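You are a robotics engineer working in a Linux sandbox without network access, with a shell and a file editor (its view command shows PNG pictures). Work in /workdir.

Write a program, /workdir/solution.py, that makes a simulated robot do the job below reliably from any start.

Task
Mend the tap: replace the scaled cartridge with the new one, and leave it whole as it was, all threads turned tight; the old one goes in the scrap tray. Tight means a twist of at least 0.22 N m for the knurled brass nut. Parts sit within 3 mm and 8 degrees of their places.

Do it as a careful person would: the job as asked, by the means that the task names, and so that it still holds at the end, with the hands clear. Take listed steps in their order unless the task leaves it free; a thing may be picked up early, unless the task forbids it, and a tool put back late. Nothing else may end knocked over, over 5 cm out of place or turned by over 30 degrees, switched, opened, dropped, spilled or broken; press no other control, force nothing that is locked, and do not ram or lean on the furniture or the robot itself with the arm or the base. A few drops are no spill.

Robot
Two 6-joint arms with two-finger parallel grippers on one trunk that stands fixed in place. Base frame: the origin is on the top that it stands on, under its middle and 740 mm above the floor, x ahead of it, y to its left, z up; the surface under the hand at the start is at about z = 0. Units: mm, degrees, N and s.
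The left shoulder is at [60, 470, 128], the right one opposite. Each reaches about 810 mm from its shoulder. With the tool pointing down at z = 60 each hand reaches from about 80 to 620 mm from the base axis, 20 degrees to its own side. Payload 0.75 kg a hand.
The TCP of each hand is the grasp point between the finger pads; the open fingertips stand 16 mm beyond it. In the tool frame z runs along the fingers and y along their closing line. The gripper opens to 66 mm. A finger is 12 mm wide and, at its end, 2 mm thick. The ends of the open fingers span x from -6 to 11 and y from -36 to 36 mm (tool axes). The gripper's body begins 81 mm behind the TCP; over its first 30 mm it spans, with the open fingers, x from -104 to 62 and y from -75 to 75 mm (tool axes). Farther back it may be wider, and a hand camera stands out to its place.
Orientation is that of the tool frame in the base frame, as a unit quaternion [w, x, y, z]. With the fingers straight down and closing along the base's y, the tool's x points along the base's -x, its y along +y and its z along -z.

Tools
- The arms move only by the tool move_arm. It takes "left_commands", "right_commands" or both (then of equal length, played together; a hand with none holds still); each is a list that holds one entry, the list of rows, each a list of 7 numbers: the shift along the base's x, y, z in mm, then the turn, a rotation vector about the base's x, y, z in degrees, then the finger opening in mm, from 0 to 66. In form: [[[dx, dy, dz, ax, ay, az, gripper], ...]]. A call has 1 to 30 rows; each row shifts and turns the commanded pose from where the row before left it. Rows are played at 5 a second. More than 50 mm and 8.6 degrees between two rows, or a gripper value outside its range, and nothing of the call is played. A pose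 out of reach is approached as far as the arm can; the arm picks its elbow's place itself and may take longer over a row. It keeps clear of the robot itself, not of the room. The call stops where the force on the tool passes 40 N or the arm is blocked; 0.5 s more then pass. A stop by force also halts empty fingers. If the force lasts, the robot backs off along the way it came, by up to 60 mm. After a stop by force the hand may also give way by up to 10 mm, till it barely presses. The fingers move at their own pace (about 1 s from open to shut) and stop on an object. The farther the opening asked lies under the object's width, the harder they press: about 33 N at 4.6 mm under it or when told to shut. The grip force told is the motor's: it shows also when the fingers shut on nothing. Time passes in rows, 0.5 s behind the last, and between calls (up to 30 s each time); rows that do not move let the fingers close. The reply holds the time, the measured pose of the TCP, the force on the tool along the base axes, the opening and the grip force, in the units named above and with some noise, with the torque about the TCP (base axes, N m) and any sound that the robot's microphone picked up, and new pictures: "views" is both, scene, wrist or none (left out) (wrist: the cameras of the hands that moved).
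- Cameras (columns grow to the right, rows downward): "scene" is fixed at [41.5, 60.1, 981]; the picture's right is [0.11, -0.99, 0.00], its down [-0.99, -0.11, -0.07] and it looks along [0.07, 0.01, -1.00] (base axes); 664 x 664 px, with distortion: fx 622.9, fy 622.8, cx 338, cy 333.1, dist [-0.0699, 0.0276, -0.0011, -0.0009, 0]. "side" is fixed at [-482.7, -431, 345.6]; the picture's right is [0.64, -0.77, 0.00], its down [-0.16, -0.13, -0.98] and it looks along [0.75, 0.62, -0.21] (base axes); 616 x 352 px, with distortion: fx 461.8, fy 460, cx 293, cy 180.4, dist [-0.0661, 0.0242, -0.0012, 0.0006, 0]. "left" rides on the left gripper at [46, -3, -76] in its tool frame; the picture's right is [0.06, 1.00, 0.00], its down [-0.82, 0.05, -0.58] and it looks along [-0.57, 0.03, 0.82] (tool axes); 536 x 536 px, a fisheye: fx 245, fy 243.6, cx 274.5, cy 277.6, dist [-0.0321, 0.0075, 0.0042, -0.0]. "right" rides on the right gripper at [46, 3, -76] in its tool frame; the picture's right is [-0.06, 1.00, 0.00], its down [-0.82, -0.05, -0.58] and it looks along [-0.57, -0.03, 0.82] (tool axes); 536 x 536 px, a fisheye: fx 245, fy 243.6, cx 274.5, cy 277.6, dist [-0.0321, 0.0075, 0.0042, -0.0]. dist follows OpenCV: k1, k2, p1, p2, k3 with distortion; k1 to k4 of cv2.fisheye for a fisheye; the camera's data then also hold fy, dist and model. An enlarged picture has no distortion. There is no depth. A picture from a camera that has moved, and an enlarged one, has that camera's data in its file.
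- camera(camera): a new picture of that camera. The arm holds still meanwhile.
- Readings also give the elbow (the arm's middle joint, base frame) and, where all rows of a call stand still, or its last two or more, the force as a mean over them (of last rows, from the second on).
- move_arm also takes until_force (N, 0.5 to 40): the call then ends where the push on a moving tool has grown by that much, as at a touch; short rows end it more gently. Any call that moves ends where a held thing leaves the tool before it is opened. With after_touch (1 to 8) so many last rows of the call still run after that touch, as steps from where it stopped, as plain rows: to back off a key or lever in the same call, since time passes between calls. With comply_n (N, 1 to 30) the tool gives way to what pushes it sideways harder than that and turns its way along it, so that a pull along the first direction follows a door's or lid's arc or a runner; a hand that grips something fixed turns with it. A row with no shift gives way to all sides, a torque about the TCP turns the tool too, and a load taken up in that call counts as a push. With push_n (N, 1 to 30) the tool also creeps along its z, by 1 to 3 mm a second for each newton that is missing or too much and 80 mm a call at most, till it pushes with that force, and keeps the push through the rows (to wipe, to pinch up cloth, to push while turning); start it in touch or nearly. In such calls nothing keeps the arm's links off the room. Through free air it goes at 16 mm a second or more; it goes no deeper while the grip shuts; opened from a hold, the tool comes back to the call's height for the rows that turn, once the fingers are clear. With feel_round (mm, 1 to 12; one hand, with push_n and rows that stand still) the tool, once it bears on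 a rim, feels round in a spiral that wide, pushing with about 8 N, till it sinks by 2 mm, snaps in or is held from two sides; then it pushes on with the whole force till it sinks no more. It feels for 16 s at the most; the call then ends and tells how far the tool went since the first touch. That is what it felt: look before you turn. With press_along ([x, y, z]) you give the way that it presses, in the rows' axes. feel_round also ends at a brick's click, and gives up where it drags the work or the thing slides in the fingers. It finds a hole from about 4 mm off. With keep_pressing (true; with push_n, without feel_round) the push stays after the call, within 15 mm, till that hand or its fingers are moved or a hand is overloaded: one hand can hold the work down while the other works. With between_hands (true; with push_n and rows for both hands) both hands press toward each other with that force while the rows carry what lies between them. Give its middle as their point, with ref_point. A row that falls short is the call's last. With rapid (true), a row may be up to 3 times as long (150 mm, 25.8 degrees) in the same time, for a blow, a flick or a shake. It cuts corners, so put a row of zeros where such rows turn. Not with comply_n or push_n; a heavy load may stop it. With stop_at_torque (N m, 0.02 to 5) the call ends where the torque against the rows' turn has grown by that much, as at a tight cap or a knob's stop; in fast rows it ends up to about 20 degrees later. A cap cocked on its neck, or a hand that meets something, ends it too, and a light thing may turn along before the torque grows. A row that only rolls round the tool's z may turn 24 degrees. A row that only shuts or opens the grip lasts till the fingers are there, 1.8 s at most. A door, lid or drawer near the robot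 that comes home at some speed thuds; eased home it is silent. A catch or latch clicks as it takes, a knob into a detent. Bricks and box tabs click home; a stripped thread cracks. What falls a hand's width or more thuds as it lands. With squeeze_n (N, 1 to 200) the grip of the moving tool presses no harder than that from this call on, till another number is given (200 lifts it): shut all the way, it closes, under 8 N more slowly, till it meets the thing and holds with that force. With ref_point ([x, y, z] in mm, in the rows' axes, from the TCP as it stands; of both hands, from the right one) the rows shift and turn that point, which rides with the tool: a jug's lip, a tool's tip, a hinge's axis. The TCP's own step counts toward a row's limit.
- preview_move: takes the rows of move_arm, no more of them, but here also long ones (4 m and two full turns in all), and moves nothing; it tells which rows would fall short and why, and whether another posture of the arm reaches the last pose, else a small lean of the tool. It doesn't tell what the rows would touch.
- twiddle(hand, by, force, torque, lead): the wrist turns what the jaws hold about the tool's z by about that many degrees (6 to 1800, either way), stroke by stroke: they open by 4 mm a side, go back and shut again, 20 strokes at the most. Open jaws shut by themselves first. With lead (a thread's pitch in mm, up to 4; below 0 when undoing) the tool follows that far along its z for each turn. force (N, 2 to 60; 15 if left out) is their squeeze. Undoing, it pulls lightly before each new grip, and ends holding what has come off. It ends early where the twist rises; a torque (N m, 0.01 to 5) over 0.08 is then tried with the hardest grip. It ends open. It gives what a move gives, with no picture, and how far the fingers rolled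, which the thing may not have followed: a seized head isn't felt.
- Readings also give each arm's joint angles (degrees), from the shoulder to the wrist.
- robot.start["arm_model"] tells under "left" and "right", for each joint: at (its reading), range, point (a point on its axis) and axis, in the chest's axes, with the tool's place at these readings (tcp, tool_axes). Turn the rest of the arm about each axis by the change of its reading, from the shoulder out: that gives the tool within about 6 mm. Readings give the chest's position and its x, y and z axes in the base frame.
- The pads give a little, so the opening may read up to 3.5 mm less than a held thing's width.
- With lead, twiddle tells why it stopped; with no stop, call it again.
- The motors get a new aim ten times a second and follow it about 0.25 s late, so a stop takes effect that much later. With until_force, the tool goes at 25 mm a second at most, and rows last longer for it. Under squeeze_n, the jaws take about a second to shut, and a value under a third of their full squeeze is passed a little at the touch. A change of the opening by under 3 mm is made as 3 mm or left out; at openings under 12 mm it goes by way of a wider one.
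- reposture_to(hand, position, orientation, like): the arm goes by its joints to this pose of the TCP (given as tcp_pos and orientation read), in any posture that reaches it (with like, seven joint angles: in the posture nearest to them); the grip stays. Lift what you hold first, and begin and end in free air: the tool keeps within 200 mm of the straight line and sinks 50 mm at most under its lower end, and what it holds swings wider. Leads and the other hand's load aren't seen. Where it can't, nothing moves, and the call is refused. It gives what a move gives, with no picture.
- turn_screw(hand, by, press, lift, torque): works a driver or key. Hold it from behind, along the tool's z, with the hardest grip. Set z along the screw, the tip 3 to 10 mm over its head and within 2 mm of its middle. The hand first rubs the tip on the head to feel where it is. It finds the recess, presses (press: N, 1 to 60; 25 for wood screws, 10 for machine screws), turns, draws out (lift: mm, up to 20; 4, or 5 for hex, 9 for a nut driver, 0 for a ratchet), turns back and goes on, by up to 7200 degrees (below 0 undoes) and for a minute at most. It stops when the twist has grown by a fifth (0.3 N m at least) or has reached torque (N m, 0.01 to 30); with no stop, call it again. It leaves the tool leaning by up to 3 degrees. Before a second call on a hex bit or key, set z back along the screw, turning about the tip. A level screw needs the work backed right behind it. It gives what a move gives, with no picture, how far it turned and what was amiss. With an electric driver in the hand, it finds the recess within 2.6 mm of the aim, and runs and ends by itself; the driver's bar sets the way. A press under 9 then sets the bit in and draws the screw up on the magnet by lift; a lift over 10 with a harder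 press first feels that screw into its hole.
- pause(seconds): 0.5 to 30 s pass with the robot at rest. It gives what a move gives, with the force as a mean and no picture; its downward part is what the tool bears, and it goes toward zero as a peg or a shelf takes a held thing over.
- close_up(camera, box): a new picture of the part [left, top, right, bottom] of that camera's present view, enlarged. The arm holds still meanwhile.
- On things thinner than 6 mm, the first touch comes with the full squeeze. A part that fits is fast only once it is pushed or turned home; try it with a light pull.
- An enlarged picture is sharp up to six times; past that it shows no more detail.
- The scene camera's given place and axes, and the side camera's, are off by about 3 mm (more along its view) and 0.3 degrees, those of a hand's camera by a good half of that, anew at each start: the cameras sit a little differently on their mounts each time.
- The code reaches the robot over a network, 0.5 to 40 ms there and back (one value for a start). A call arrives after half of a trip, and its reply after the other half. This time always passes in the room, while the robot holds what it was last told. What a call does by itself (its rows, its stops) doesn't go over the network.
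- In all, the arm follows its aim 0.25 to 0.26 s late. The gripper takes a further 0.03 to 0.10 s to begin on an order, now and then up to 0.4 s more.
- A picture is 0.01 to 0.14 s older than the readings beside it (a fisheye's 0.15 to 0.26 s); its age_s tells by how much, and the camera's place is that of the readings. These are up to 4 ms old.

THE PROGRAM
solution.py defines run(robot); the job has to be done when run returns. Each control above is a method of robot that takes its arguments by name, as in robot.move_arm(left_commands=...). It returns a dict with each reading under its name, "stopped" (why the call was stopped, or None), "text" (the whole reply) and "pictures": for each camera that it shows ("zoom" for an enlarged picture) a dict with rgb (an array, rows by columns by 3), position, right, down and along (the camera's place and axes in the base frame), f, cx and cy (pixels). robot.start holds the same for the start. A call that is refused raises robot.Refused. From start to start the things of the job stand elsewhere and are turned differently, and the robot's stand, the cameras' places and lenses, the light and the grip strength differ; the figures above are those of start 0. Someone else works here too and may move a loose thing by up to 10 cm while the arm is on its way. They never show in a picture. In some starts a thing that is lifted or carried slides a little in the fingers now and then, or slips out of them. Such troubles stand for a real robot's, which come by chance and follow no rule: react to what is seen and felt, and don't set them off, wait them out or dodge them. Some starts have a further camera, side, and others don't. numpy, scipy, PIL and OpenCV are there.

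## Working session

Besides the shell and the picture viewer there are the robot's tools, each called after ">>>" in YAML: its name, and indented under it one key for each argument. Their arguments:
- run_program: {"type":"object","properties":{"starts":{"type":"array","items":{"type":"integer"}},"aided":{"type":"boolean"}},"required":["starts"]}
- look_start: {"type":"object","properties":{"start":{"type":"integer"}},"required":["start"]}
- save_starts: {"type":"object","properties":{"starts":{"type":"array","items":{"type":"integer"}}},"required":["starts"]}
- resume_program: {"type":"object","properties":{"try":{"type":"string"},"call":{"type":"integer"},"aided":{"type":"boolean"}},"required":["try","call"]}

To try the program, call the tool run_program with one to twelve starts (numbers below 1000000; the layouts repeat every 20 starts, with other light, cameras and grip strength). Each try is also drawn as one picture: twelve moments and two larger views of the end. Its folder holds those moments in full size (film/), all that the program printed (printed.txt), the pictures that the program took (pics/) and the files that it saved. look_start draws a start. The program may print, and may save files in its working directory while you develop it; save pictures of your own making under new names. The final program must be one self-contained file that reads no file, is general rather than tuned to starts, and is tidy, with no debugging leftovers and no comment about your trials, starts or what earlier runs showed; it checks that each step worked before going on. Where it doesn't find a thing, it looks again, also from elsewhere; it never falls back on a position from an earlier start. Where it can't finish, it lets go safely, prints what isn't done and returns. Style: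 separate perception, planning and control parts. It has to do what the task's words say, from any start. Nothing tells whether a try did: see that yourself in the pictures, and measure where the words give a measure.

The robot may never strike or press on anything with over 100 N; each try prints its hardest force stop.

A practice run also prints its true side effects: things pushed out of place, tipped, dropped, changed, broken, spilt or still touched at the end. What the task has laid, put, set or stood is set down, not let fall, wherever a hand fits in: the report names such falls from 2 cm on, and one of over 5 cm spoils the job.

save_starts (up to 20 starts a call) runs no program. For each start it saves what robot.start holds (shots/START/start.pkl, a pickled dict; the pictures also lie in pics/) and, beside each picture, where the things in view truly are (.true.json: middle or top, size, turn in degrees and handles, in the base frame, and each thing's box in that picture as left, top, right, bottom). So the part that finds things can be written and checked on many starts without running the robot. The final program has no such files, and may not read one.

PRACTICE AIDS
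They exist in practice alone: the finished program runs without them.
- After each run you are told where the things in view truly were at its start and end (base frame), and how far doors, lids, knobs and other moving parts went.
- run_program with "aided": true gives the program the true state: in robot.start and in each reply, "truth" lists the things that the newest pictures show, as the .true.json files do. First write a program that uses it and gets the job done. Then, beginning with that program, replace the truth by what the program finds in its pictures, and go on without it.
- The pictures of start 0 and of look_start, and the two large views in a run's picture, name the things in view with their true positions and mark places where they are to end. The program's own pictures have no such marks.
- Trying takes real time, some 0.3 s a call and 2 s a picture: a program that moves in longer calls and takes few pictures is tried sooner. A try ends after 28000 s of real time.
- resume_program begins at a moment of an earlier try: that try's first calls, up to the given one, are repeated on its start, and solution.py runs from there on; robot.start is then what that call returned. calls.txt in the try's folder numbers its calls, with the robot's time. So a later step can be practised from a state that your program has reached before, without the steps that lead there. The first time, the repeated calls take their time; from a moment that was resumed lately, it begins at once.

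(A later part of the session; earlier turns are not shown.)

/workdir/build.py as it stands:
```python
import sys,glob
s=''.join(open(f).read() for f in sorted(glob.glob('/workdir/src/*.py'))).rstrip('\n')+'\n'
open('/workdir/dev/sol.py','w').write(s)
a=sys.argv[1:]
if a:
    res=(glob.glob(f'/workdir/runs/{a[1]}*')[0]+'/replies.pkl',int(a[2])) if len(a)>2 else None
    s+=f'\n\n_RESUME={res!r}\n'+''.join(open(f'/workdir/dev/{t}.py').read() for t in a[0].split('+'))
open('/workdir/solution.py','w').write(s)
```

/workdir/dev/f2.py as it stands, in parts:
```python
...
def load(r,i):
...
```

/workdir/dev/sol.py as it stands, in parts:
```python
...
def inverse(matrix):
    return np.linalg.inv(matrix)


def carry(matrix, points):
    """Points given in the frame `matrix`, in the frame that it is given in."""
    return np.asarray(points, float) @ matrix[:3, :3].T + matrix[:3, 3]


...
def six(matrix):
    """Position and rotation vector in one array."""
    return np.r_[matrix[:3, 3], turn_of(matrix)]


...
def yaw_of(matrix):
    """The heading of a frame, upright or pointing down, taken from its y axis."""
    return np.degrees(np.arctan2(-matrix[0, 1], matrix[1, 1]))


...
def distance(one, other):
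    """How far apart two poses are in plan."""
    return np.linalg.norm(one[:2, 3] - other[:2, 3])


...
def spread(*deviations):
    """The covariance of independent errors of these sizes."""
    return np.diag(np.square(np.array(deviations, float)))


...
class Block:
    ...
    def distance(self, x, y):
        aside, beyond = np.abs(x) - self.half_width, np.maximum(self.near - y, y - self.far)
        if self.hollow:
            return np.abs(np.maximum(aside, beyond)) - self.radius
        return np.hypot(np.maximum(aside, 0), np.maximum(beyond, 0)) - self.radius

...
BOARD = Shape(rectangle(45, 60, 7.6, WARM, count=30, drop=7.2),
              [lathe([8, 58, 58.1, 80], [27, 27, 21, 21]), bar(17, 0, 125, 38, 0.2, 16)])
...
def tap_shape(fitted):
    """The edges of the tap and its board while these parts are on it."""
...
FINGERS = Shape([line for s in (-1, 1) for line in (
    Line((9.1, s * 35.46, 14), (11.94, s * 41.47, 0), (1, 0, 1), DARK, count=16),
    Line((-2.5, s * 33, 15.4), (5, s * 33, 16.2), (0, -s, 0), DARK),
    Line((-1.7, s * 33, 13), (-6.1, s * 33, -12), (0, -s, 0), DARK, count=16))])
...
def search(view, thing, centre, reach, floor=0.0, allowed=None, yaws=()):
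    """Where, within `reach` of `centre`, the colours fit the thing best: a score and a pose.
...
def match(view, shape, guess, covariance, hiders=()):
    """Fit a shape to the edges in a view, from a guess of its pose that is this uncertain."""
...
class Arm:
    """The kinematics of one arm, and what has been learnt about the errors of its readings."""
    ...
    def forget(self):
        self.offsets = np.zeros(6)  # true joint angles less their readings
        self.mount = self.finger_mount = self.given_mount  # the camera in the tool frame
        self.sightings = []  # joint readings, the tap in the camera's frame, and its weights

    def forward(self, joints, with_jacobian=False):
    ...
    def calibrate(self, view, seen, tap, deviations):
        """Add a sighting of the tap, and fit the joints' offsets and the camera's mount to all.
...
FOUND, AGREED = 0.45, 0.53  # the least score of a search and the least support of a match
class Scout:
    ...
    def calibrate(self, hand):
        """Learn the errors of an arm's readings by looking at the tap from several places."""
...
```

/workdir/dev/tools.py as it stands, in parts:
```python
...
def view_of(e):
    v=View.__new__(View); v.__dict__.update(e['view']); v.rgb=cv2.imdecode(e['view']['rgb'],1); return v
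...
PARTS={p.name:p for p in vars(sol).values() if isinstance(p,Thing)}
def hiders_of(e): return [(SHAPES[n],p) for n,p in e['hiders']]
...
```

```bash
cd /workdir/dev; cat tools.py | head -40; cat > c1.py <<'EOF'
import re,glob,numpy as np
rows=[]
for d in sorted(glob.glob('/workdir/runs/04[4-9]*')+glob.glob('/workdir/runs/05*')):
    try: L=open(d+'/log.txt').read().splitlines()
    except: continue
    blocks=[];cur=None
    for l in L:
        if 'match FINGERS' in l:
            cur={'f':float(re.search(r' s(\d\.\d+)',l)[1]),'m':[],'res':0,'t':re.search(r' t(\d+)',l)[1]}; blocks.append(cur)
        elif cur is not None and 'match tap' in l and len(cur['m'])<4 and int(re.search(r' t(\d+)',l)[1])-int(cur['t'])<25:
            dd=np.array(re.search(r'd\[(.*?)\]',l)[1].split(),float); cur['m'].append((float(re.search(r' s(\d\.\d+)',l)[1]),dd)); cur['open']=True
        elif cur is not None and l.startswith('   cal') and cur.get('open'):
            cur['res']=float(l.split()[-1]); cur['open']=False; cur['off']=re.search(r'\[(.*?)\]',l)[1]
    for k,b in enumerate(blocks): rows.append((d.split('/')[-1],k,b))
def show(r):
    d,k,b=r; print(d,k,b['f'],b['res'],[f"{s:.2f}/{np.linalg.norm(x[:3]):.0f}/{np.abs(x[3:]).max():.1f}" for s,x in b['m']],b.get('off'))
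print(len(rows))
for r in sorted(rows,key=lambda r:-r[2]['res'])[:14]: show(r)
print()
for r in sorted(rows,key=lambda r:min([s for s,_ in r[2]['m']] or [1]))[:14]: show(r)
print()
for r in sorted(rows,key=lambda r:-max([np.linalg.norm(x[:3]) for _,x in r[2]['m'][1:]] or [0]))[:10]: show(r)
print()
for r in sorted(rows,key=lambda r:r[2]['f'])[:10]: show(r)
EOF
python c1.py
```

```text
import sys,os,pickle,glob,json; sys.path.insert(0,'/workdir'); sys.path.insert(0,'/workdir/dev')
from sol import *
import sol,mont
np.set_printoptions(precision=2,suppress=True,linewidth=190)
def overlay(view,items,S=1,gamma=.75):
    im=(255*(view.rgb[...,::-1]/255.)**gamma).astype(np.uint8); im=cv2.resize(im,None,fx=S,fy=S,interpolation=cv2.INTER_CUBIC)
    for k,it in enumerate(items):
        shape,placed=it[:2]; hid=it[2] if len(it)>2 else ()
        tc=inverse(view.pose)@placed; P=shape.outline(inverse(tc)[:3,3],[(o,inverse(w)@placed) for o,w in hid])[0]; L=carry(tc,P); L=L[view.shows(L)]
        for u in view.pixels(L): cv2.circle(im,tuple(np.round(((u+.5)*S-.5)*8).astype(int).tolist()),8,[(255,0,255),(0,255,255),(255,255,0)][k%3],-1,cv2.LINE_AA,3)
    return im
def save(ims,cols,size,labels=None,f='b'):
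    p=f'/workdir/view/{f}.png'
    if os.path.exists(p): os.remove(p)
    mont.montage(ims,p,cols,size,labels or ['']*len(ims))
def rtool(r,s):
    M=pose(r[s+'_tcp_pos']); M[:3,:3]=Rotation.from_quat(np.roll(r[s+'_orientation'],-1)).as_matrix(); return M
def gfit(build,p0,sig,rounds=((12,(6,4,3,2)),(6,(3,2,1.5)),(3,(1.5,1,1)),(3,(1,.7,.7))),init=None):
    """build(p) -> [(view, shape, placed, hiders)]"""
    p0=np.array(p0,float); p=p0.copy() if init is None else init.copy(); info=np.diag(1/np.array(sig,float)**2)
    for reach,widths in rounds:
        items=build(p); var=[build(p+1e-3*e) for e in np.eye(len(p))]; rows=[]; own=[]
        for i,(v,sh,pl,hid) in enumerate(items):
            tc=inverse(v.pose)@pl; eye=inverse(tc)[:3,3]
            P,Tn,O,cue=Shape(sh.edges).outline(eye); V=sh.outline(eye,[(o,inverse(w)@pl) for o,w in hid])[0]
            g=np.repeat(np.arange(len(sh.edges)),[len(e.trace(eye)[0]) for e in sh.edges])
            vis=set(map(tuple,V)); ok=np.array([tuple(x) in vis for x in P])&v.shows(carry(tc,P))
            if ok.sum()<3: continue
            f=lambda X:v.pixels(carry(tc,X[ok])); uv=f(P); n=(f(P+.01*Tn)-uv)[:,::-1]*[-1,1]; n/=np.linalg.norm(n,axis=1)[:,None]+1e-12
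            n[((f(P+.01*O)-uv)*n).sum(1)<0]*=-1; A=np.zeros((len(uv),len(p)))
            for k,it in enumerate(var):
                v2,s2,p2,_=it[i]
                if np.array_equal(p2,pl) and s2.edges==sh.edges: continue
                t2=inverse(v.pose)@p2; P2=np.concatenate([e.trace(eye)[0] for e in s2.edges]); A[:,k]=((v.pixels(carry(t2,P2[ok]))-uv)*n).sum(1)/1e-3
            rows.append((A,*edges_across(v,uv,n,cue[ok],np.full(len(uv),float(reach))),g[ok],np.full(len(uv),i)))
        A,pos,st,g,vi=[np.concatenate(x) for x in zip(*rows)]; x=np.zeros(len(p))
        for sg in np.repeat(widths,2):
            l=st*np.exp(-.5*((pos-(A@x)[:,None])/sg)**2); w=l/(l.sum(-1,keepdims=True)+.15)/max(sg,1)**2
            H=A.T@(A*w.sum(1)[:,None])+info; x=np.linalg.solve(H,A.T@(w*pos).sum(1)-info@(p-p0))
        p+=x
188
050_start101 1 0.83 15.0 ['0.65/2/2.1', '0.27/8/3.6', '0.11/1/1.0', '0.10/2/0.7']   8.1  41.5 -61.7   1.6  10.7 153.4
051_start101 1 0.72 2.8 ['0.73/2/1.3', '0.68/3/0.4', '0.90/6/0.2', '0.92/7/0.4']  0.1 -0.3  0.4 -0.4  0.8 -4.1
049_start86 1 0.75 2.5 ['0.65/1/0.3', '0.62/6/0.6']  0.2 -1.2  2.6 -0.1  0.5  2.6
053_start22 0 0.92 2.2 ['0.00/0/0.0', '0.72/3/0.8', '0.80/3/0.6', '0.80/3/0.2']  0.4  0.1  0.1 -2.9 -0.1 -0.8
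053_start26 1 0.85 2.1 ['0.62/1/0.1', '0.62/6/0.4'] -1.7 -1.1  2.6  0.   0.1 -0.6
054_start121 1 0.72 2.1 ['0.65/1/0.4', '0.60/4/0.4', '0.85/4/0.9', '0.90/5/0.9']  0.2 -0.9  1.4 -0.1 -0.2 -3.8
056_start141 1 0.69 2.1 ['0.72/3/2.0', '0.69/3/0.3', '0.78/8/0.4', '0.43/9/1.8'] -1.8  0.2  0.1 -1.8  2.1 -6.2
056_start147 1 0.91 2.0 ['0.75/1/1.0', '0.72/2/0.3', '0.89/3/0.4', '0.93/4/0.7'] -0.4 -0.5  0.7  2.2 -1.4  4. 
055_start133 1 0.92 1.9 ['0.74/1/1.0', '0.72/6/0.6']  1.3 -1.5  1.7 -1.7 -0.1 -1.9
045_start64 0 0.87 1.8 ['0.70/2/1.3', '0.67/2/0.4', '0.76/3/0.3', '0.73/1/0.4']  1.8  0.1  0.3 -1.6 -2.4 -1.1
050_start96 0 0.93 1.8 ['0.72/2/2.0', '0.78/2/0.2', '0.83/3/0.3', '0.73/3/0.3'] -0.9  0.2 -0.1  1.8  0.4 -2.9
052_start113 0 0.9 1.7 ['0.75/1/0.8', '0.76/2/0.3', '0.82/4/0.4', '0.78/2/0.2'] -1.2 -0.  -0.1  3.3 -0.1 -1.7
054_start116 0 0.92 1.6 ['0.71/2/1.6', '0.75/2/0.1', '0.82/4/0.4', '0.78/2/0.2'] -0.5  0.1  0.   1.7  0.3 -2.9
054_start122 0 0.93 1.6 ['0.74/1/1.0', '0.73/1/0.1', '0.79/2/0.5', '0.75/2/0.4']  1.1  0.1  0.1 -2.9 -0.1 -0.8

053_start22 0 0.92 2.2 ['0.00/0/0.0', '0.72/3/0.8', '0.80/3/0.6', '0.80/3/0.2']  0.4  0.1  0.1 -2.9 -0.1 -0.8
053_start34 1 0.92 1.4 ['0.73/1/0.9', '0.70/1/0.5', '0.88/4/0.3', '0.00/0/0.0']  0.2 -0.2  1.1 -1.3 -1.2 -1.3
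050_start101 1 0.83 15.0 ['0.65/2/2.1', '0.27/8/3.6', '0.11/1/1.0', '0.10/2/0.7']   8.1  41.5 -61.7   1.6  10.7 153.4
050_start101 0 0.75 0.2 ['0.65/4/2.5', '0.22/6/1.1', '0.18/3/0.4', '0.18/4/0.5']  2.5  1.3 -1.8  0.   3.9 27. 
056_start141 1 0.69 2.1 ['0.72/3/2.0', '0.69/3/0.3', '0.78/8/0.4', '0.43/9/1.8'] -1.8  0.2  0.1 -1.8  2.1 -6.2
055_start131 0 0.85 1.4 ['0.58/2/2.2', '0.74/2/0.5', '0.79/4/0.2', '0.75/1/0.4']  0.6 -0.1  0.6  0.7  0.  -1.3
052_start111 1 0.76 0.5 ['0.70/2/1.4', '0.60/2/0.5']  0.8 -0.9  1.1 -1.9 -1.9  1.6
054_start121 1 0.72 2.1 ['0.65/1/0.4', '0.60/4/0.4', '0.85/4/0.9', '0.90/5/0.9']  0.2 -0.9  1.4 -0.1 -0.2 -3.8
046_start71 1 0.73 0.6 ['0.70/2/1.4', '0.61/2/0.9']  0.9 -0.9  1.2 -2.1 -2.   2. 
046_start74 1 0.9 1.1 ['0.70/1/1.0', '0.61/1/0.9', '0.86/3/0.3', '0.90/2/0.4']  0.4  0.   0.9 -1.3 -1.1 -1.3
052_start106 1 0.74 0.6 ['0.66/2/1.4', '0.61/2/0.8'] -0.6 -0.5  1.3 -0.   1.4  1.6
054_start124 1 0.87 0.8 ['0.68/2/1.2', '0.61/1/0.4'] -0.9 -1.2  1.4  1.4 -1.1 -1.2
056_start151 0 0.83 1.1 ['0.61/1/2.1', '0.78/1/0.4', '0.81/4/0.1', '0.81/1/0.3']  0.5  0.1  0.3  0.7  0.2 -1.5
056_start151 1 0.75 1.5 ['0.70/2/1.5', '0.61/4/0.8']  2.2 -1.2  1.3 -2.2 -1.5  3.9

056_start141 1 0.69 2.1 ['0.72/3/2.0', '0.69/3/0.3', '0.78/8/0.4', '0.43/9/1.8'] -1.8  0.2  0.1 -1.8  2.1 -6.2
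055_start128 0 0.9 1.6 ['0.79/0/0.6', '0.73/8/0.0', '0.81/4/0.2', '0.82/2/0.2']  0.6  0.3 -0.2 -0.4 -1.3  8. 
050_start101 1 0.83 15.0 ['0.65/2/2.1', '0.27/8/3.6', '0.11/1/1.0', '0.10/2/0.7']   8.1  41.5 -61.7   1.6  10.7 153.4
056_start148 0 0.91 1.6 ['0.75/1/1.0', '0.73/8/0.1', '0.80/4/0.3', '0.76/2/0.1'] -0.2  0.1 -0.  -0.3 -1.4  8.1
052_start108 0 0.88 1.5 ['0.74/0/0.1', '0.73/8/0.1', '0.83/4/0.3', '0.80/1/0.2']  1.1  0.1  0.  -0.4 -1.4  7.9
053_start28 0 0.88 1.0 ['0.74/0/0.5', '0.72/7/0.1', '0.82/2/0.1', '0.78/2/0.2']  1.1  0.1 -0.  -0.3 -1.3  7.9
051_start101 1 0.72 2.8 ['0.73/2/1.3', '0.68/3/0.4', '0.90/6/0.2', '0.92/7/0.4']  0.1 -0.3  0.4 -0.4  0.8 -4.1
050_start92 0 0.89 0.7 ['0.66/2/1.8', '0.77/0/0.1', '0.78/7/0.3', '0.81/2/0.4'] -0.1  0.   0.   0.3  0.6 -2.7
050_start101 0 0.75 0.2 ['0.65/4/2.5', '0.22/6/1.1', '0.18/3/0.4', '0.18/4/0.5']  2.5  1.3 -1.8  0.   3.9 27. 
049_start86 1 0.75 2.5 ['0.65/1/0.3', '0.62/6/0.6']  0.2 -1.2  2.6 -0.1  0.5  2.6

053_start20 1 0.65 1.0 ['0.67/2/1.4', '0.62/2/0.9', '0.84/1/0.4', '0.90/4/0.4'] -0.1 -0.3  0.5  0.9 -2.2 -3.9
056_start140 1 0.67 1.6 ['0.75/2/1.4', '0.70/1/0.9', '0.84/4/0.6', '0.93/3/0.4']  0.2 -0.5  0.5  0.9 -1.9 -3.6
056_start141 1 0.69 2.1 ['0.72/3/2.0', '0.69/3/0.3', '0.78/8/0.4', '0.43/9/1.8'] -1.8  0.2  0.1 -1.8  2.1 -6.2
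050_start100 1 0.7 1.4 ['0.73/1/1.5', '0.66/2/0.8', '0.87/3/0.7', '0.92/3/0.3']  0.4 -0.3  0.6  1.4 -2.  -3.1
051_start101 1 0.72 2.8 ['0.73/2/1.3', '0.68/3/0.4', '0.90/6/0.2', '0.92/7/0.4']  0.1 -0.3  0.4 -0.4  0.8 -4.1
054_start120 1 0.72 1.1 ['0.77/1/1.3', '0.72/1/0.6', '0.86/2/0.5', '0.93/2/0.3']  0.3 -0.2  0.3  1.3 -1.9 -3. 
054_start121 1 0.72 2.1 ['0.65/1/0.4', '0.60/4/0.4', '0.85/4/0.9', '0.90/5/0.9']  0.2 -0.9  1.4 -0.1 -0.2 -3.8
046_start71 1 0.73 0.6 ['0.70/2/1.4', '0.61/2/0.9']  0.9 -0.9  1.2 -2.1 -2.   2. 
054_start126 1 0.73 0.7 ['0.71/2/1.4', '0.67/2/0.4'] -0.6 -0.3  0.9  0.2  1.7  1.7
045_start66 1 0.74 0.7 ['0.71/2/1.4', '0.71/2/0.2'] -0.  -0.7  1.3  0.   1.8  2.4
```

```bash
cd /workdir; for r in 051_start101 054_start121 056_start140; do echo $r; grep -E "cal |FINGERS|match tap" runs/$r/log.txt | head -9 | cut -c1-170; done; sed -n 40,80p dev/tools.py; grep -n "def tap_shape" -A14 src/*.py; grep -n "^BOARD" -B3 -A14 src/c2_things.py
```

```text
051_start101
   #4 t14 match FINGERS s0.75 [-2.5 -0.7  0.6] y0.1 t0.1 d[-2.5 -0.7  0.6  0.  -0.1  0.1]
   #7 t14 match tap s0.72 [109.  -27.5   6.2] y3.4 t3.5 d[ 0.  -1.4 -2.7 -2.2 -1.7  0.1]
   cal [-0.  -0.4  0.1 -1.8  3.2 -0.5] [ 0.7 -1.5 -1.9] [ 0.  0. -0.] [119.3  -0.2   0. ] y3.0 t0.0 res [-0. -0. -0.] 0.0
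   #8 t16 match tap s0.80 [121.4   0.6   0.6] y3.2 t0.1 d[2.2 0.7 0.6 0.1 0.1 0.2]
   cal [-0.8 -1.1  1.  -2.   3.  -3.5] [ 0.7 -1.5 -1.9] [ 0.  0. -0.] [118.5   3.5   0. ] y1.0 t0.0 res [-0.   0.1 -0.1] 0.2
   #9 t20 match tap s0.83 [120.7   3.7   2.6] y1.0 t0.5 d[ 2.2  0.2  2.6 -0.4 -0.2  0. ]
   cal [-0.7 -0.3  0.1 -1.9  3.2 -2.9] [ 0.7 -1.5 -1.9] [-0.3 -0.2 -0.4] [118.9   1.1   0. ] y1.4 t0.0 res [ 0.1 -0.4 -0.3] 1.1
   #10 t25 match tap s0.79 [119.4   2.9   0.1] y1.3 t0.6 d[ 0.6  1.8  0.1  0.3 -0.5 -0.1]
   cal [-0.8 -0.5  0.5 -1.6  3.  -3. ] [ 0.7 -1.5 -1.9] [-0.2 -0.5 -0.6] [118.6   2.5   0. ] y1.4 t0.0 res [ 0.3 -0.2 -0.1] 1.2
054_start121
   #4 t15 match FINGERS s0.75 [0.1 2.  1. ] y0.1 t0.2 d[ 0.1  2.   1.  -0.2  0.   0.1]
   #7 t15 match tap s0.73 [110.7 -25.7   7.1] y3.5 t3.7 d[ 0.1 -1.1 -2.3 -2.  -1.4  0.1]
   cal [ 0.4  0.  -0.3 -1.6  3.6 -0.6] [-1.9  0.6 -0.8] [ 0.  0. -0.] [115.6   1.3   0. ] y2.6 t0.0 res [-0. -0. -0.] 0.0
   #8 t18 match tap s0.72 [117.7   1.2  -0.2] y2.8 t0.4 d[ 2.1 -0.2 -0.2  0.3  0.2  0.2]
   cal [-0.4 -0.6  0.4 -1.8  3.3 -3.5] [-1.9  0.6 -0.8] [ 0.   0.  -0.1] [115.1   3.3   0. ] y0.6 t0.0 res [-0.2  0.5  0.2] 0.5
   #9 t21 match tap s0.79 [116.4   2.4   0.5] y0.6 t0.2 d[ 1.3 -0.9  0.5 -0.2 -0.1 -0. ]
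   cal [-0.3 -0.4  0.2 -1.7  3.4 -3.2] [-1.9  0.6 -0.8] [ 0.1  0.  -0.1] [115.2   2.6   0. ] y0.7 t0.0 res [-0. -0. -0.] 0.6
   #10 t26 match tap s0.77 [116.7   4.    0.5] y0.8 t0.3 d[ 1.5  1.4  0.5  0.2 -0.2  0.1]
   cal [-0.3 -0.6  0.5 -1.6  3.3 -3.1] [-1.9  0.6 -0.8] [0.2 0.2 0.1] [115.1   3.4   0. ] y0.9 t0.0 res [-0.2 -0.3 -0.4] 0.8
056_start140
   #4 t17 match FINGERS s0.81 [-0.7  0.2  3.2] y0.1 t0.0 d[-0.7  0.2  3.2 -0.   0.   0.1]
   #7 t17 match tap s0.75 [116.4  46.6   0.3] y0.3 t0.8 d[ 0.2 -1.5 -2.9 -2.4 -1.3 -0.1]
   cal [-0.2 -0.4  0.4 -0.8  0.1 -0. ] [-0.2  1.2 -3.1] [ 0. -0. -0.] [123.8  50.8   0. ] y0.5 t0.0 res [-0.  0.  0.] 0.0
   #8 t20 match tap s0.79 [123.6  50.7  -0.3] y0.6 t0.2 d[-0.2 -0.1 -0.3  0.1  0.1  0.1]
   cal [-0.1 -0.4  0.3 -0.8  0.1  0.2] [-0.2  1.2 -3.1] [ 0. -0.  0.] [124.   50.1   0. ] y0.7 t0.0 res [-0.   0.1  0.1] 0.1
   #9 t23 match tap s0.82 [123.4  50.3   1.1] y0.8 t0.3 d[-0.6  0.2  1.1 -0.2 -0.3  0.1]
   cal [-0.3 -0.   0.  -0.7  0.1 -0.1] [-0.2  1.2 -3.1] [-0.3 -0.1 -0.1] [123.9  49.2   0. ] y0.6 t0.0 res [ 0.2 -0.2 -0.2] 0.5
   #10 t28 match tap s0.79 [124.1  50.7   0.3] y0.6 t0.5 d[ 0.2  1.5  0.3  0.2 -0.4  0. ]
   cal [-0.5 -0.1  0.2 -0.5  0.  -0.3] [-0.2  1.2 -3.1] [-0.1 -0.3 -0.3] [123.6  50.2   0. ] y0.6 t0.0 res [ 0.2 -0.3 -0.1] 0.9
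        p+=x
    s=l.max(1)
    print('edge support',np.array([s[g==k].mean() if (g==k).any() else -1 for k in range(g.max()+1)])); print('view support',np.array([s[vi==k].mean() for k in np.unique(vi)]))
    return p,np.sqrt(np.diag(np.linalg.inv(H)))
def logs(run):
    out={}
    for e in pickle.load(open(glob.glob(f'/workdir/runs/{run}*')[0]+'/log.pkl','rb')): out[e['n']]=e
    return out
def view_of(e):
    v=View.__new__(View); v.__dict__.update(e['view']); v.rgb=cv2.imdecode(e['view']['rgb'],1); return v
def crop(im,v,P,half,S=1):
    u=np.clip(v.pixels(carry(inverse(v.pose),P))*S,0,im.shape[0]).astype(int); h=int(half*S); im=cv2.copyMakeBorder(im,h,h,h,h,0); return im[u[1]:u[1]+2*h,u[0]:u[0]+2*h]
SHAPES={p.name:p.shape for p in vars(sol).values() if isinstance(p,Part)}; SHAPES['BOARD']=BOARD
PARTS={p.name:p for p in vars(sol).values() if isinstance(p,Thing)}
def hiders_of(e): return [(SHAPES[n],p) for n,p in e['hiders']]
def truth_of(e,name=None):
    name=name or e['name']; key={'new cartridge':'cartridge','scaled cartridge':'scaled','dome cover':'dome'}.get(name,name)
    for t in e['truth'] or []:
        if 'centre' in t and (t['name']==key if key=='cartridge' else key in t['name']): return t
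def refit(entries,shape,p0,sig,half=110,cols=4,zsig=.5,mid=15):
    V=[]
    for e in entries:
        v=view_of(e); t=truth_of(e); g=e['pose'].copy(); hand=e['by']=='see_load'; hid=hiders_of(e)
        if not hand: g=levelled(g)
        g[2,3]=t['foot_top_z'][0]+(.3 if hand else 0)
        cov=spread(1.5,1.5,1,1.5,1.5,1.5) if hand else spread(1.5,1.5,zsig,.3,.3,1.5)
        m=match(v,shape(p0),g,cov,hid); V.append((v,g,cov,hid,m.pose))
    n=len(p0); init=np.r_[p0,np.concatenate([six(inverse(x[1])@x[4]) for x in V])]
    build=lambda p:[(v,shape(p),g@from_six(p[n+6*k:n+6*k+6]),hid) for k,(v,g,c,hid,_) in enumerate(V)]
    p,sd=gfit(build,np.r_[p0,np.zeros(6*len(V))],np.r_[sig,np.concatenate([np.sqrt(np.diag(v[2])) for v in V])],((8,(5,4,3,2)),(5,(3,2,1.5)),(3,(1.5,1,1)),(3,(1,.7,.7))),init)
    print(p[:n],sd[:n]); print(p[n:].reshape(-1,6))
    return [crop(overlay(v,[(s,m,h)],2),v,carry(m,[0,0,mid]),half,2) for v,s,m,h in build(p)]
def matches(runs,name): return [e for r in runs for e in logs(r).values() if e['kind']=='match' and e['name']==name]
src/c2_things.py:110:def tap_shape(fitted):
src/c2_things.py-111-    """The edges of the tap and its board while these parts are on it."""
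src/c2_things.py-112-    screws = [Rim(3.5, 11.2, centre=(x, y), count=10) for x in (-33, 33) for y in (-48, 48)]
src/c2_things.py-113-    crown = [Rim(27.2, 105.9) if DOME in fitted else Rim(27, 58)]
src/c2_things.py-114-    if LEVER in fitted:
src/c2_things.py-115-        crown.append(Rim(16, 144.8))
src/c2_things.py-116-    return Shape([*BOARD.edges, *screws, Rim(29, 11.7), *crown], BOARD.solids)
src/c2_things.py-117-
src/c2_things.py-118-
src/c2_things.py-119-OPEN, SHUT = 66.0, 0.0
src/c2_things.py-120-
src/c2_things.py-121-# The outline of the open fingers as a hand's camera sees it, in the tool frame.
src/c2_things.py-122-FINGERS = Shape([line for s in (-1, 1) for line in (
src/c2_things.py-123-    Line((9.1, s * 35.46, 14), (11.94, s * 41.47, 0), (1, 0, 1), DARK, count=16),
src/c2_things.py-124-    Line((-2.5, s * 33, 15.4), (5, s * 33, 16.2), (0, -s, 0), DARK),
29-             Patch(68, "grey", 0.3, box(9, 65, 115)),
30-             Patch(68, "grey", -0.25, without(box(50, 75, 115), box(16, 75, 115)))])
31-
32:BOARD = Shape(rectangle(45, 60, 7.6, WARM, count=30, drop=7.2),
33-              [lathe([8, 58, 58.1, 80], [27, 27, 21, 21]), bar(17, 0, 125, 38, 0.2, 16)])
34-
35-HUB = turned([0, 22, 27.7], [19.5, 18, 16])
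36-LEVER = Part(
37-    "lever", [Block(28, radius=20), Block(37, radius=11, far=74)], extent=86,
38-    yaws=range(-180, 180, 8),
39-    patches=[Patch(28, "grey", 0.6, annulus(0, 15)), Patch(32, "grey", 0.4, box(7, 20, 78)),
40-             Patch(28, "grey", -1, without(box(30, -30, 75), annulus(0, 21), box(15, 0, 80)))],
41-    shape=Shape([Rim(16, 27.7), Rim(20, 1, count=30)] + [line for s in (-1, 1) for line in (
42-                    Line((s * 9.95, 22, 26.2), (s * 8.65, 45, 27.5), (s, 0, 0)),
43-                    Line((s * 8.65, 47, 27.5), (s * 9.25, 78, 31.2), (s, 0, 0)))],
44-                [*HUB.solids, bar(8, 12, 84, 21, 0.12, 2)]),
45-    contour=Shape([*HUB.edges, *rectangle(8.5, 8.5, 0, ANY, count=4, share=0.7),
46-                   Rod((0, 20, 22.7), (0, 82, 34), (9.8, 4.8), (9, 2.6), count=20),
```

```bash
cd /workdir/dev; python ../build.py dbg; cat > c2.py <<'EOF'
from tools import *
out={}
def unpack(rep):
    rep=dict(rep); rep['pictures']={k:{**p,'rgb':cv2.imdecode(p['rgb'],1)} for k,p in rep['pictures'].items()}; return rep
for d in sorted(glob.glob('/workdir/runs/05[124-6]*')):
    try:
        L=pickle.load(open(d+'/log.pkl','rb')); start=unpack(pickle.load(open(d+'/replies.pkl','rb'))[0][1])
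    except Exception as ex: print(d,ex); continue
    arms={s:Arm(start,s) for s in ('left','right')}
    seq=[]; scene=None
    for e in L:
        if e['kind']=='search' and e['name']=='tap' and scene is None: scene=e['pose']
        if e['kind']!='match' or e['name'] not in('tap','FINGERS'): continue
        v=view_of(e)
        if e['name']=='FINGERS':
            side=min(arms,key=lambda s:np.abs(arms[s].given_mount-v.pose).max())
            seq.append(('F',side,e['support'],inverse(e['pose'])@v.pose)); continue
        side=min(arms,key=lambda s:np.linalg.norm((arms[s].forward(v.joints)@arms[s].given_mount-v.pose)[:3,3]))
        names=[n for n,_ in e['hiders']]
        hid=hiders_of(e); fitted={PARTS[n] for n,p in e['hiders'] if distance(p,e['guess'])<8 and abs(p[2,3]-PARTS[n].seat)<6}
        m=match(v,tap_shape(fitted),e['guess'],e['cov'],hid)
        if m.support<0.6 and e['cov'][0,0]>4:
            g=match(v,BOARD,e['guess'],spread(6,6,5,1,1,4),hid); m2=match(v,tap_shape(fitted),g.pose,e['cov'],hid); print(d[-8:],e['n'],'retry',m.support,g.support,m2.support,six(inverse(e['guess'])@m2.pose))
            if m2.support>m.support: m=m2
        seq.append(('T',side,m.support,v.joints,inverse(v.pose)@m.pose,m.information,e['cov'][0,0]>4))
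    out[d.split('/')[-1]]=(arms,scene,seq)
pickle.dump(out,open('c2.pkl','wb'))
EOF
time python c2.py
```

```text
start106 7 retry 0.5589943625085801 0.628836202900688 0.5596327536212164 [-0.05  0.19 -1.03 -0.34  0.78 -0.15]
start111 48 retry 0.5998485812779655 0.8591544158467972 0.6044455175171619 [ 0.59 -1.71 -0.39 -0.69  0.09 -0.15]
start121 42 retry 0.5988014067059343 0.906036373820011 0.5930332388000804 [-1.8  -3.26 -0.97  0.56  0.32  0.03]
start126 7 retry 0.571426877949448 0.6675332882371925 0.5672011470739178 [ 0.08  0.04 -0.77 -0.58 -0.27  0.02]
start131 7 retry 0.5535960796226165 0.6621132038867902 0.5540352449955683 [-0.    0.2  -0.56 -0.44 -0.29 -0.02]
start141 17 retry 0.4272113773790903 0.7137124849328137 0.7101110169076521 [11.25 -3.1  -0.39 -0.56 -0.99  0.59]
start146 7 retry 0.5932372939913432 0.6499039129726524 0.5935452046332556 [-0.04  0.16 -0.87 -0.44  0.43 -0.05]
start151 7 retry 0.5590840875165551 0.6572893721623694 0.5538745824392104 [ 0.02  0.16 -0.64 -0.47 -0.21 -0.05]
real	1m19.557s
user	0m46.102s
sys	0m2.441s
```

```bash
cd /workdir/dev; cat > c3.py <<'EOF'
from tools import *
from types import SimpleNamespace as NS
data=pickle.load(open('c2.pkl','rb'))
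def go(name,second,later,own,thr=0.6):
    arms,scene,seq=data[name]
    for a in arms.values(): a.forget()
    tap=scene; first=None; taps={}; exp={}; rec=[]
    for e in seq:
        arm=arms[e[1]]
        if e[0]=='F':
            if e[2]>thr: arm.mount=arm.finger_mount=e[3]
            continue
        _,side,sup,joints,local,info,cal=e
        if sup<AGREED: continue
        first=first or side
        if own and side in taps: tap=taps[side]
        if cal:
            exp.setdefault(side,tap); expected=exp[side]; dev=(7,7,5) if side==first else second
        else: expected=tap; dev=later
        def miss(place): 
            M=inverse(local)@inverse(arm.forward(joints+arm.offsets)@arm.mount)@place
            return np.r_[carry(M,[0,0,90])-[0,0,90],yaw_of(M)]
        before=miss(tap); n=len(arm.sightings)
        tap=arm.calibrate(NS(joints=joints,pose=np.eye(4)),NS(pose=local,information=info),expected,np.array(dev,float))
        taps[side]=tap
        rec.append((side==first,cal,n,before,miss(tap),tap))
    return rec
if __name__=='__main__':
  for label,args in (('now',([.01]*3,[.01]*3,False)),('own .01/2.5',([.01,.01,2.5],[.01,.01,2.5],True)),('own 2/2.5',([2,2,2.5],[2,2,2.5],True)),('own 1/2',([1,1,2],[1,1,2],True))):
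    R={n:go(n,*args) for n in data}
    print(label)
    for first in (True,False):
        for cal in (True,False):
            X=[(r[3],r[4],n) for n in R for r in R[n] if r[0]==first and r[1]==cal and r[2]>0]
            b=np.array([np.linalg.norm(x[0][:2]) for x in X]); a=np.array([np.linalg.norm(x[1][:2]) for x in X]); bz=np.abs([x[0][2] for x in X]); az=np.abs([x[1][2] for x in X]); ay=np.abs([x[1][3] for x in X])
            print('  first' if first else '  second','cal' if cal else 'work',len(X),'before xy',np.percentile(b,[50,90,100]),'z',np.percentile(bz,[50,90,100]),'after xy',np.percentile(a,[50,90,100]),'z',np.percentile(az,[50,90,100]),'yaw',np.percentile(ay,[50,90,100]))
    print('  drift',np.percentile([max(distance(r[5],[q for q in R[n] if q[0] and q[1]][-1][5]) for r in R[n][4:]) for n in R if len(R[n])>4],[50,90,100]))
    for r in R['056_start141']: print('     ',r[:3],r[3],r[4],r[5][:2,3],round(yaw_of(r[5]),1))
EOF
time python c3.py
```

```text
now
  first cal 158 before xy [ 1.89  3.69 22.76] z [0.65 2.19 5.12] after xy [0.33 0.53 8.2 ] z [0.13 0.35 6.76] yaw [0.04 0.09 0.45]
  first work 240 before xy [ 0.32  0.63 10.12] z [0.34 0.95 2.32] after xy [0.23 0.43 5.87] z [0.26 0.82 2.07] yaw [0.03 0.12 0.51]
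  second cal 72 before xy [1.59 3.67 9.63] z [0.93 1.87 3.66] after xy [0.53 1.21 1.85] z [0.22 0.62 1.09] yaw [0.13 0.32 1.13]
  second work 10 before xy [ 0.96  8.93 12.75] z [0.36 0.83 1.01] after xy [0.78 1.28 1.84] z [0.35 1.04 1.2 ] yaw [0.18 0.49 0.73]
  drift [ 0.    0.   12.91]
      (True, np.True_, 0) [  0.77 -18.81  -1.35   3.15] [-0.03 -0.22 -0.15  0.02] [123.59  -2.23] -3.1
      (True, np.True_, 1) [-3.    1.33  0.6   0.09] [-0.05  0.11  0.    0.05] [123.6   -0.77] -0.8
      (True, np.True_, 2) [-0.18  1.62 -1.79  0.05] [ 0.06  0.37 -0.21  0.03] [123.7    0.19] -0.7
      (True, np.True_, 3) [-1.39  2.11 -0.09  0.08] [-0.05  0.37 -0.06  0.06] [123.55  -0.71] -1.2
      (False, np.True_, 0) [10.1  20.62 -6.83 -4.53] [ 0.17  0.11 -0.19 -0.09] [123.55  -0.71] -1.2
      (False, np.True_, 1) [ 4.07  0.1   0.38 -0.26] [ 1.05  0.46 -0.13 -0.46] [123.55  -0.71] -1.2
      (False, np.True_, 2) [-8.86 -3.77  0.58 -0.38] [-0.76 -0.99  0.68 -0.61] [123.55  -0.71] -1.2
      (False, np.True_, 3) [-8.61  2.26  0.6  -0.59] [-1.05  0.63  0.56 -1.13] [123.55  -0.71] -1.2
own .01/2.5
  first cal 158 before xy [ 1.89  3.69 22.76] z [0.65 2.19 5.12] after xy [0.33 0.53 8.2 ] z [0.13 0.35 6.76] yaw [0.04 0.09 0.45]
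  first work 240 before xy [ 0.31  0.63 10.34] z [0.34 0.95 2.36] after xy [0.23 0.43 6.06] z [0.26 0.82 2.11] yaw [0.03 0.09 0.2 ]
  second cal 72 before xy [1.57 3.4  4.73] z [0.93 1.8  3.73] after xy [0.35 0.69 1.43] z [0.21 0.59 1.11] yaw [0.05 0.12 0.19]
  second work 10 before xy [0.82 1.13 1.21] z [0.35 0.69 0.87] after xy [0.61 0.91 0.94] z [0.27 0.46 0.68] yaw [0.03 0.07 0.27]
  drift [ 0.    0.   12.91]
      (True, np.True_, 0) [  0.77 -18.81  -1.35   3.15] [-0.03 -0.22 -0.15  0.02] [123.59  -2.23] -3.1
      (True, np.True_, 1) [-3.    1.33  0.6   0.09] [-0.05  0.11  0.    0.05] [123.6   -0.77] -0.8
      (True, np.True_, 2) [-0.18  1.62 -1.79  0.05] [ 0.06  0.37 -0.21  0.03] [123.7    0.19] -0.7
      (True, np.True_, 3) [-1.39  2.11 -0.09  0.08] [-0.05  0.37 -0.06  0.06] [123.55  -0.71] -1.2
      (False, np.True_, 0) [10.1  20.62 -6.83 -4.53] [-0.    0.13 -0.11 -0.03] [123.55  -0.71] 1.8
      (False, np.True_, 1) [ 0.64 -1.94  1.05 -0.25] [-0.01  0.05  0.08 -0.12] [123.55  -0.71] 1.6
      (False, np.True_, 2) [ 2.11 -1.01  0.39 -0.1 ] [ 0.03 -0.51  0.47 -0.04] [123.55  -0.71] 1.5
      (False, np.True_, 3) [-2.36 -1.61  0.37 -0.02] [-0.2  -0.96  0.59 -0.  ] [123.55  -0.71] 1.8
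own 2/2.5
  first cal 158 before xy [ 1.89  3.69 22.76] z [0.65 2.19 5.12] after xy [0.33 0.53 8.2 ] z [0.13 0.35 6.76] yaw [0.04 0.09 0.45]
  first work 240 before xy [ 0.32  0.63 10.63] z [0.33 0.95 2.18] after xy [0.23 0.42 6.25] z [0.24 0.75 1.8 ] yaw [0.03 0.09 0.19]
  second cal 72 before xy [1.57 3.37 4.72] z [0.79 1.62 3.32] after xy [0.28 0.53 1.43] z [0.17 0.4  0.67] yaw [0.05 0.12 0.16]
  second work 10 before xy [0.61 0.89 1.02] z [0.23 0.48 0.57] after xy [0.42 0.46 0.48] z [0.12 0.27 0.4 ] yaw [0.03 0.07 0.26]
  drift [ 2.77  4.61 13.06]
      (True, np.True_, 0) [  0.77 -18.81  -1.35   3.15] [-0.03 -0.22 -0.15  0.02] [123.59  -2.23] -3.1
      (True, np.True_, 1) [-3.    1.33  0.6   0.09] [-0.05  0.11  0.    0.05] [123.6   -0.77] -0.8
      (True, np.True_, 2) [-0.18  1.62 -1.79  0.05] [ 0.06  0.37 -0.21  0.03] [123.7    0.19] -0.7
      (True, np.True_, 3) [-1.39  2.11 -0.09  0.08] [-0.05  0.37 -0.06  0.06] [123.55  -0.71] -1.2
      (False, np.True_, 0) [10.1  20.62 -6.83 -4.53] [-0.    0.12 -0.1  -0.03] [123.36  -1.12] 1.7
      (False, np.True_, 1) [ 0.66 -1.95  0.99 -0.25] [-0.02  0.03  0.05 -0.12] [123.35  -1.39] 1.6
      (False, np.True_, 2) [ 2.31 -1.11  0.75 -0.1 ] [ 0.07 -0.36  0.03 -0.05] [123.01   1.05] 1.4
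      (False, np.True_, 3) [-2.42 -0.96 -0.06 -0.03] [-0.25 -0.47 -0.09 -0.01] [122.81   2.46] 1.7
own 1/2
  first cal 158 before xy [ 1.89  3.69 22.76] z [0.65 2.19 5.12] after xy [0.33 0.53 8.2 ] z [0.13 0.35 6.76] yaw [0.04 0.09 0.45]
  first work 240 before xy [ 0.32  0.63 10.58] z [0.33 0.95 2.18] after xy [0.23 0.42 6.25] z [0.24 0.77 1.81] yaw [0.03 0.09 0.19]
  second cal 72 before xy [1.56 3.09 4.53] z [0.91 1.79 3.6 ] after xy [0.3  0.57 1.39] z [0.19 0.52 0.81] yaw [0.05 0.13 0.18]
  second work 10 before xy [0.68 0.92 1.1 ] z [0.28 0.48 0.56] after xy [0.44 0.53 0.56] z [0.16 0.25 0.39] yaw [0.03 0.07 0.26]
  drift [ 1.1   2.29 12.95]
      (True, np.True_, 0) [  0.77 -18.81  -1.35   3.15] [-0.03 -0.22 -0.15  0.02] [123.59  -2.23] -3.1
      (True, np.True_, 1) [-3.    1.33  0.6   0.09] [-0.05  0.11  0.    0.05] [123.6   -0.77] -0.8
      (True, np.True_, 2) [-0.18  1.62 -1.79  0.05] [ 0.06  0.37 -0.21  0.03] [123.7    0.19] -0.7
      (True, np.True_, 3) [-1.39  2.11 -0.09  0.08] [-0.05  0.37 -0.06  0.06] [123.55  -0.71] -1.2
      (False, np.True_, 0) [10.1  20.62 -6.83 -4.53] [ 0.02  0.12 -0.12 -0.04] [123.48  -0.82] 1.3
      (False, np.True_, 1) [ 1.2  -1.63  0.93 -0.25] [ 0.    0.05  0.07 -0.13] [123.47  -0.89] 1.6
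      (False, np.True_, 2) [ 1.99 -1.07  0.48 -0.1 ] [ 0.05 -0.42  0.21 -0.05] [123.3    0.34] 1.4
      (False, np.True_, 3) [-2.43 -1.2   0.12 -0.03] [-0.24 -0.6   0.1  -0.01] [123.13   1.59] 1.7
real	5m31.433s
user	5m17.540s
sys	0m0.126s
```

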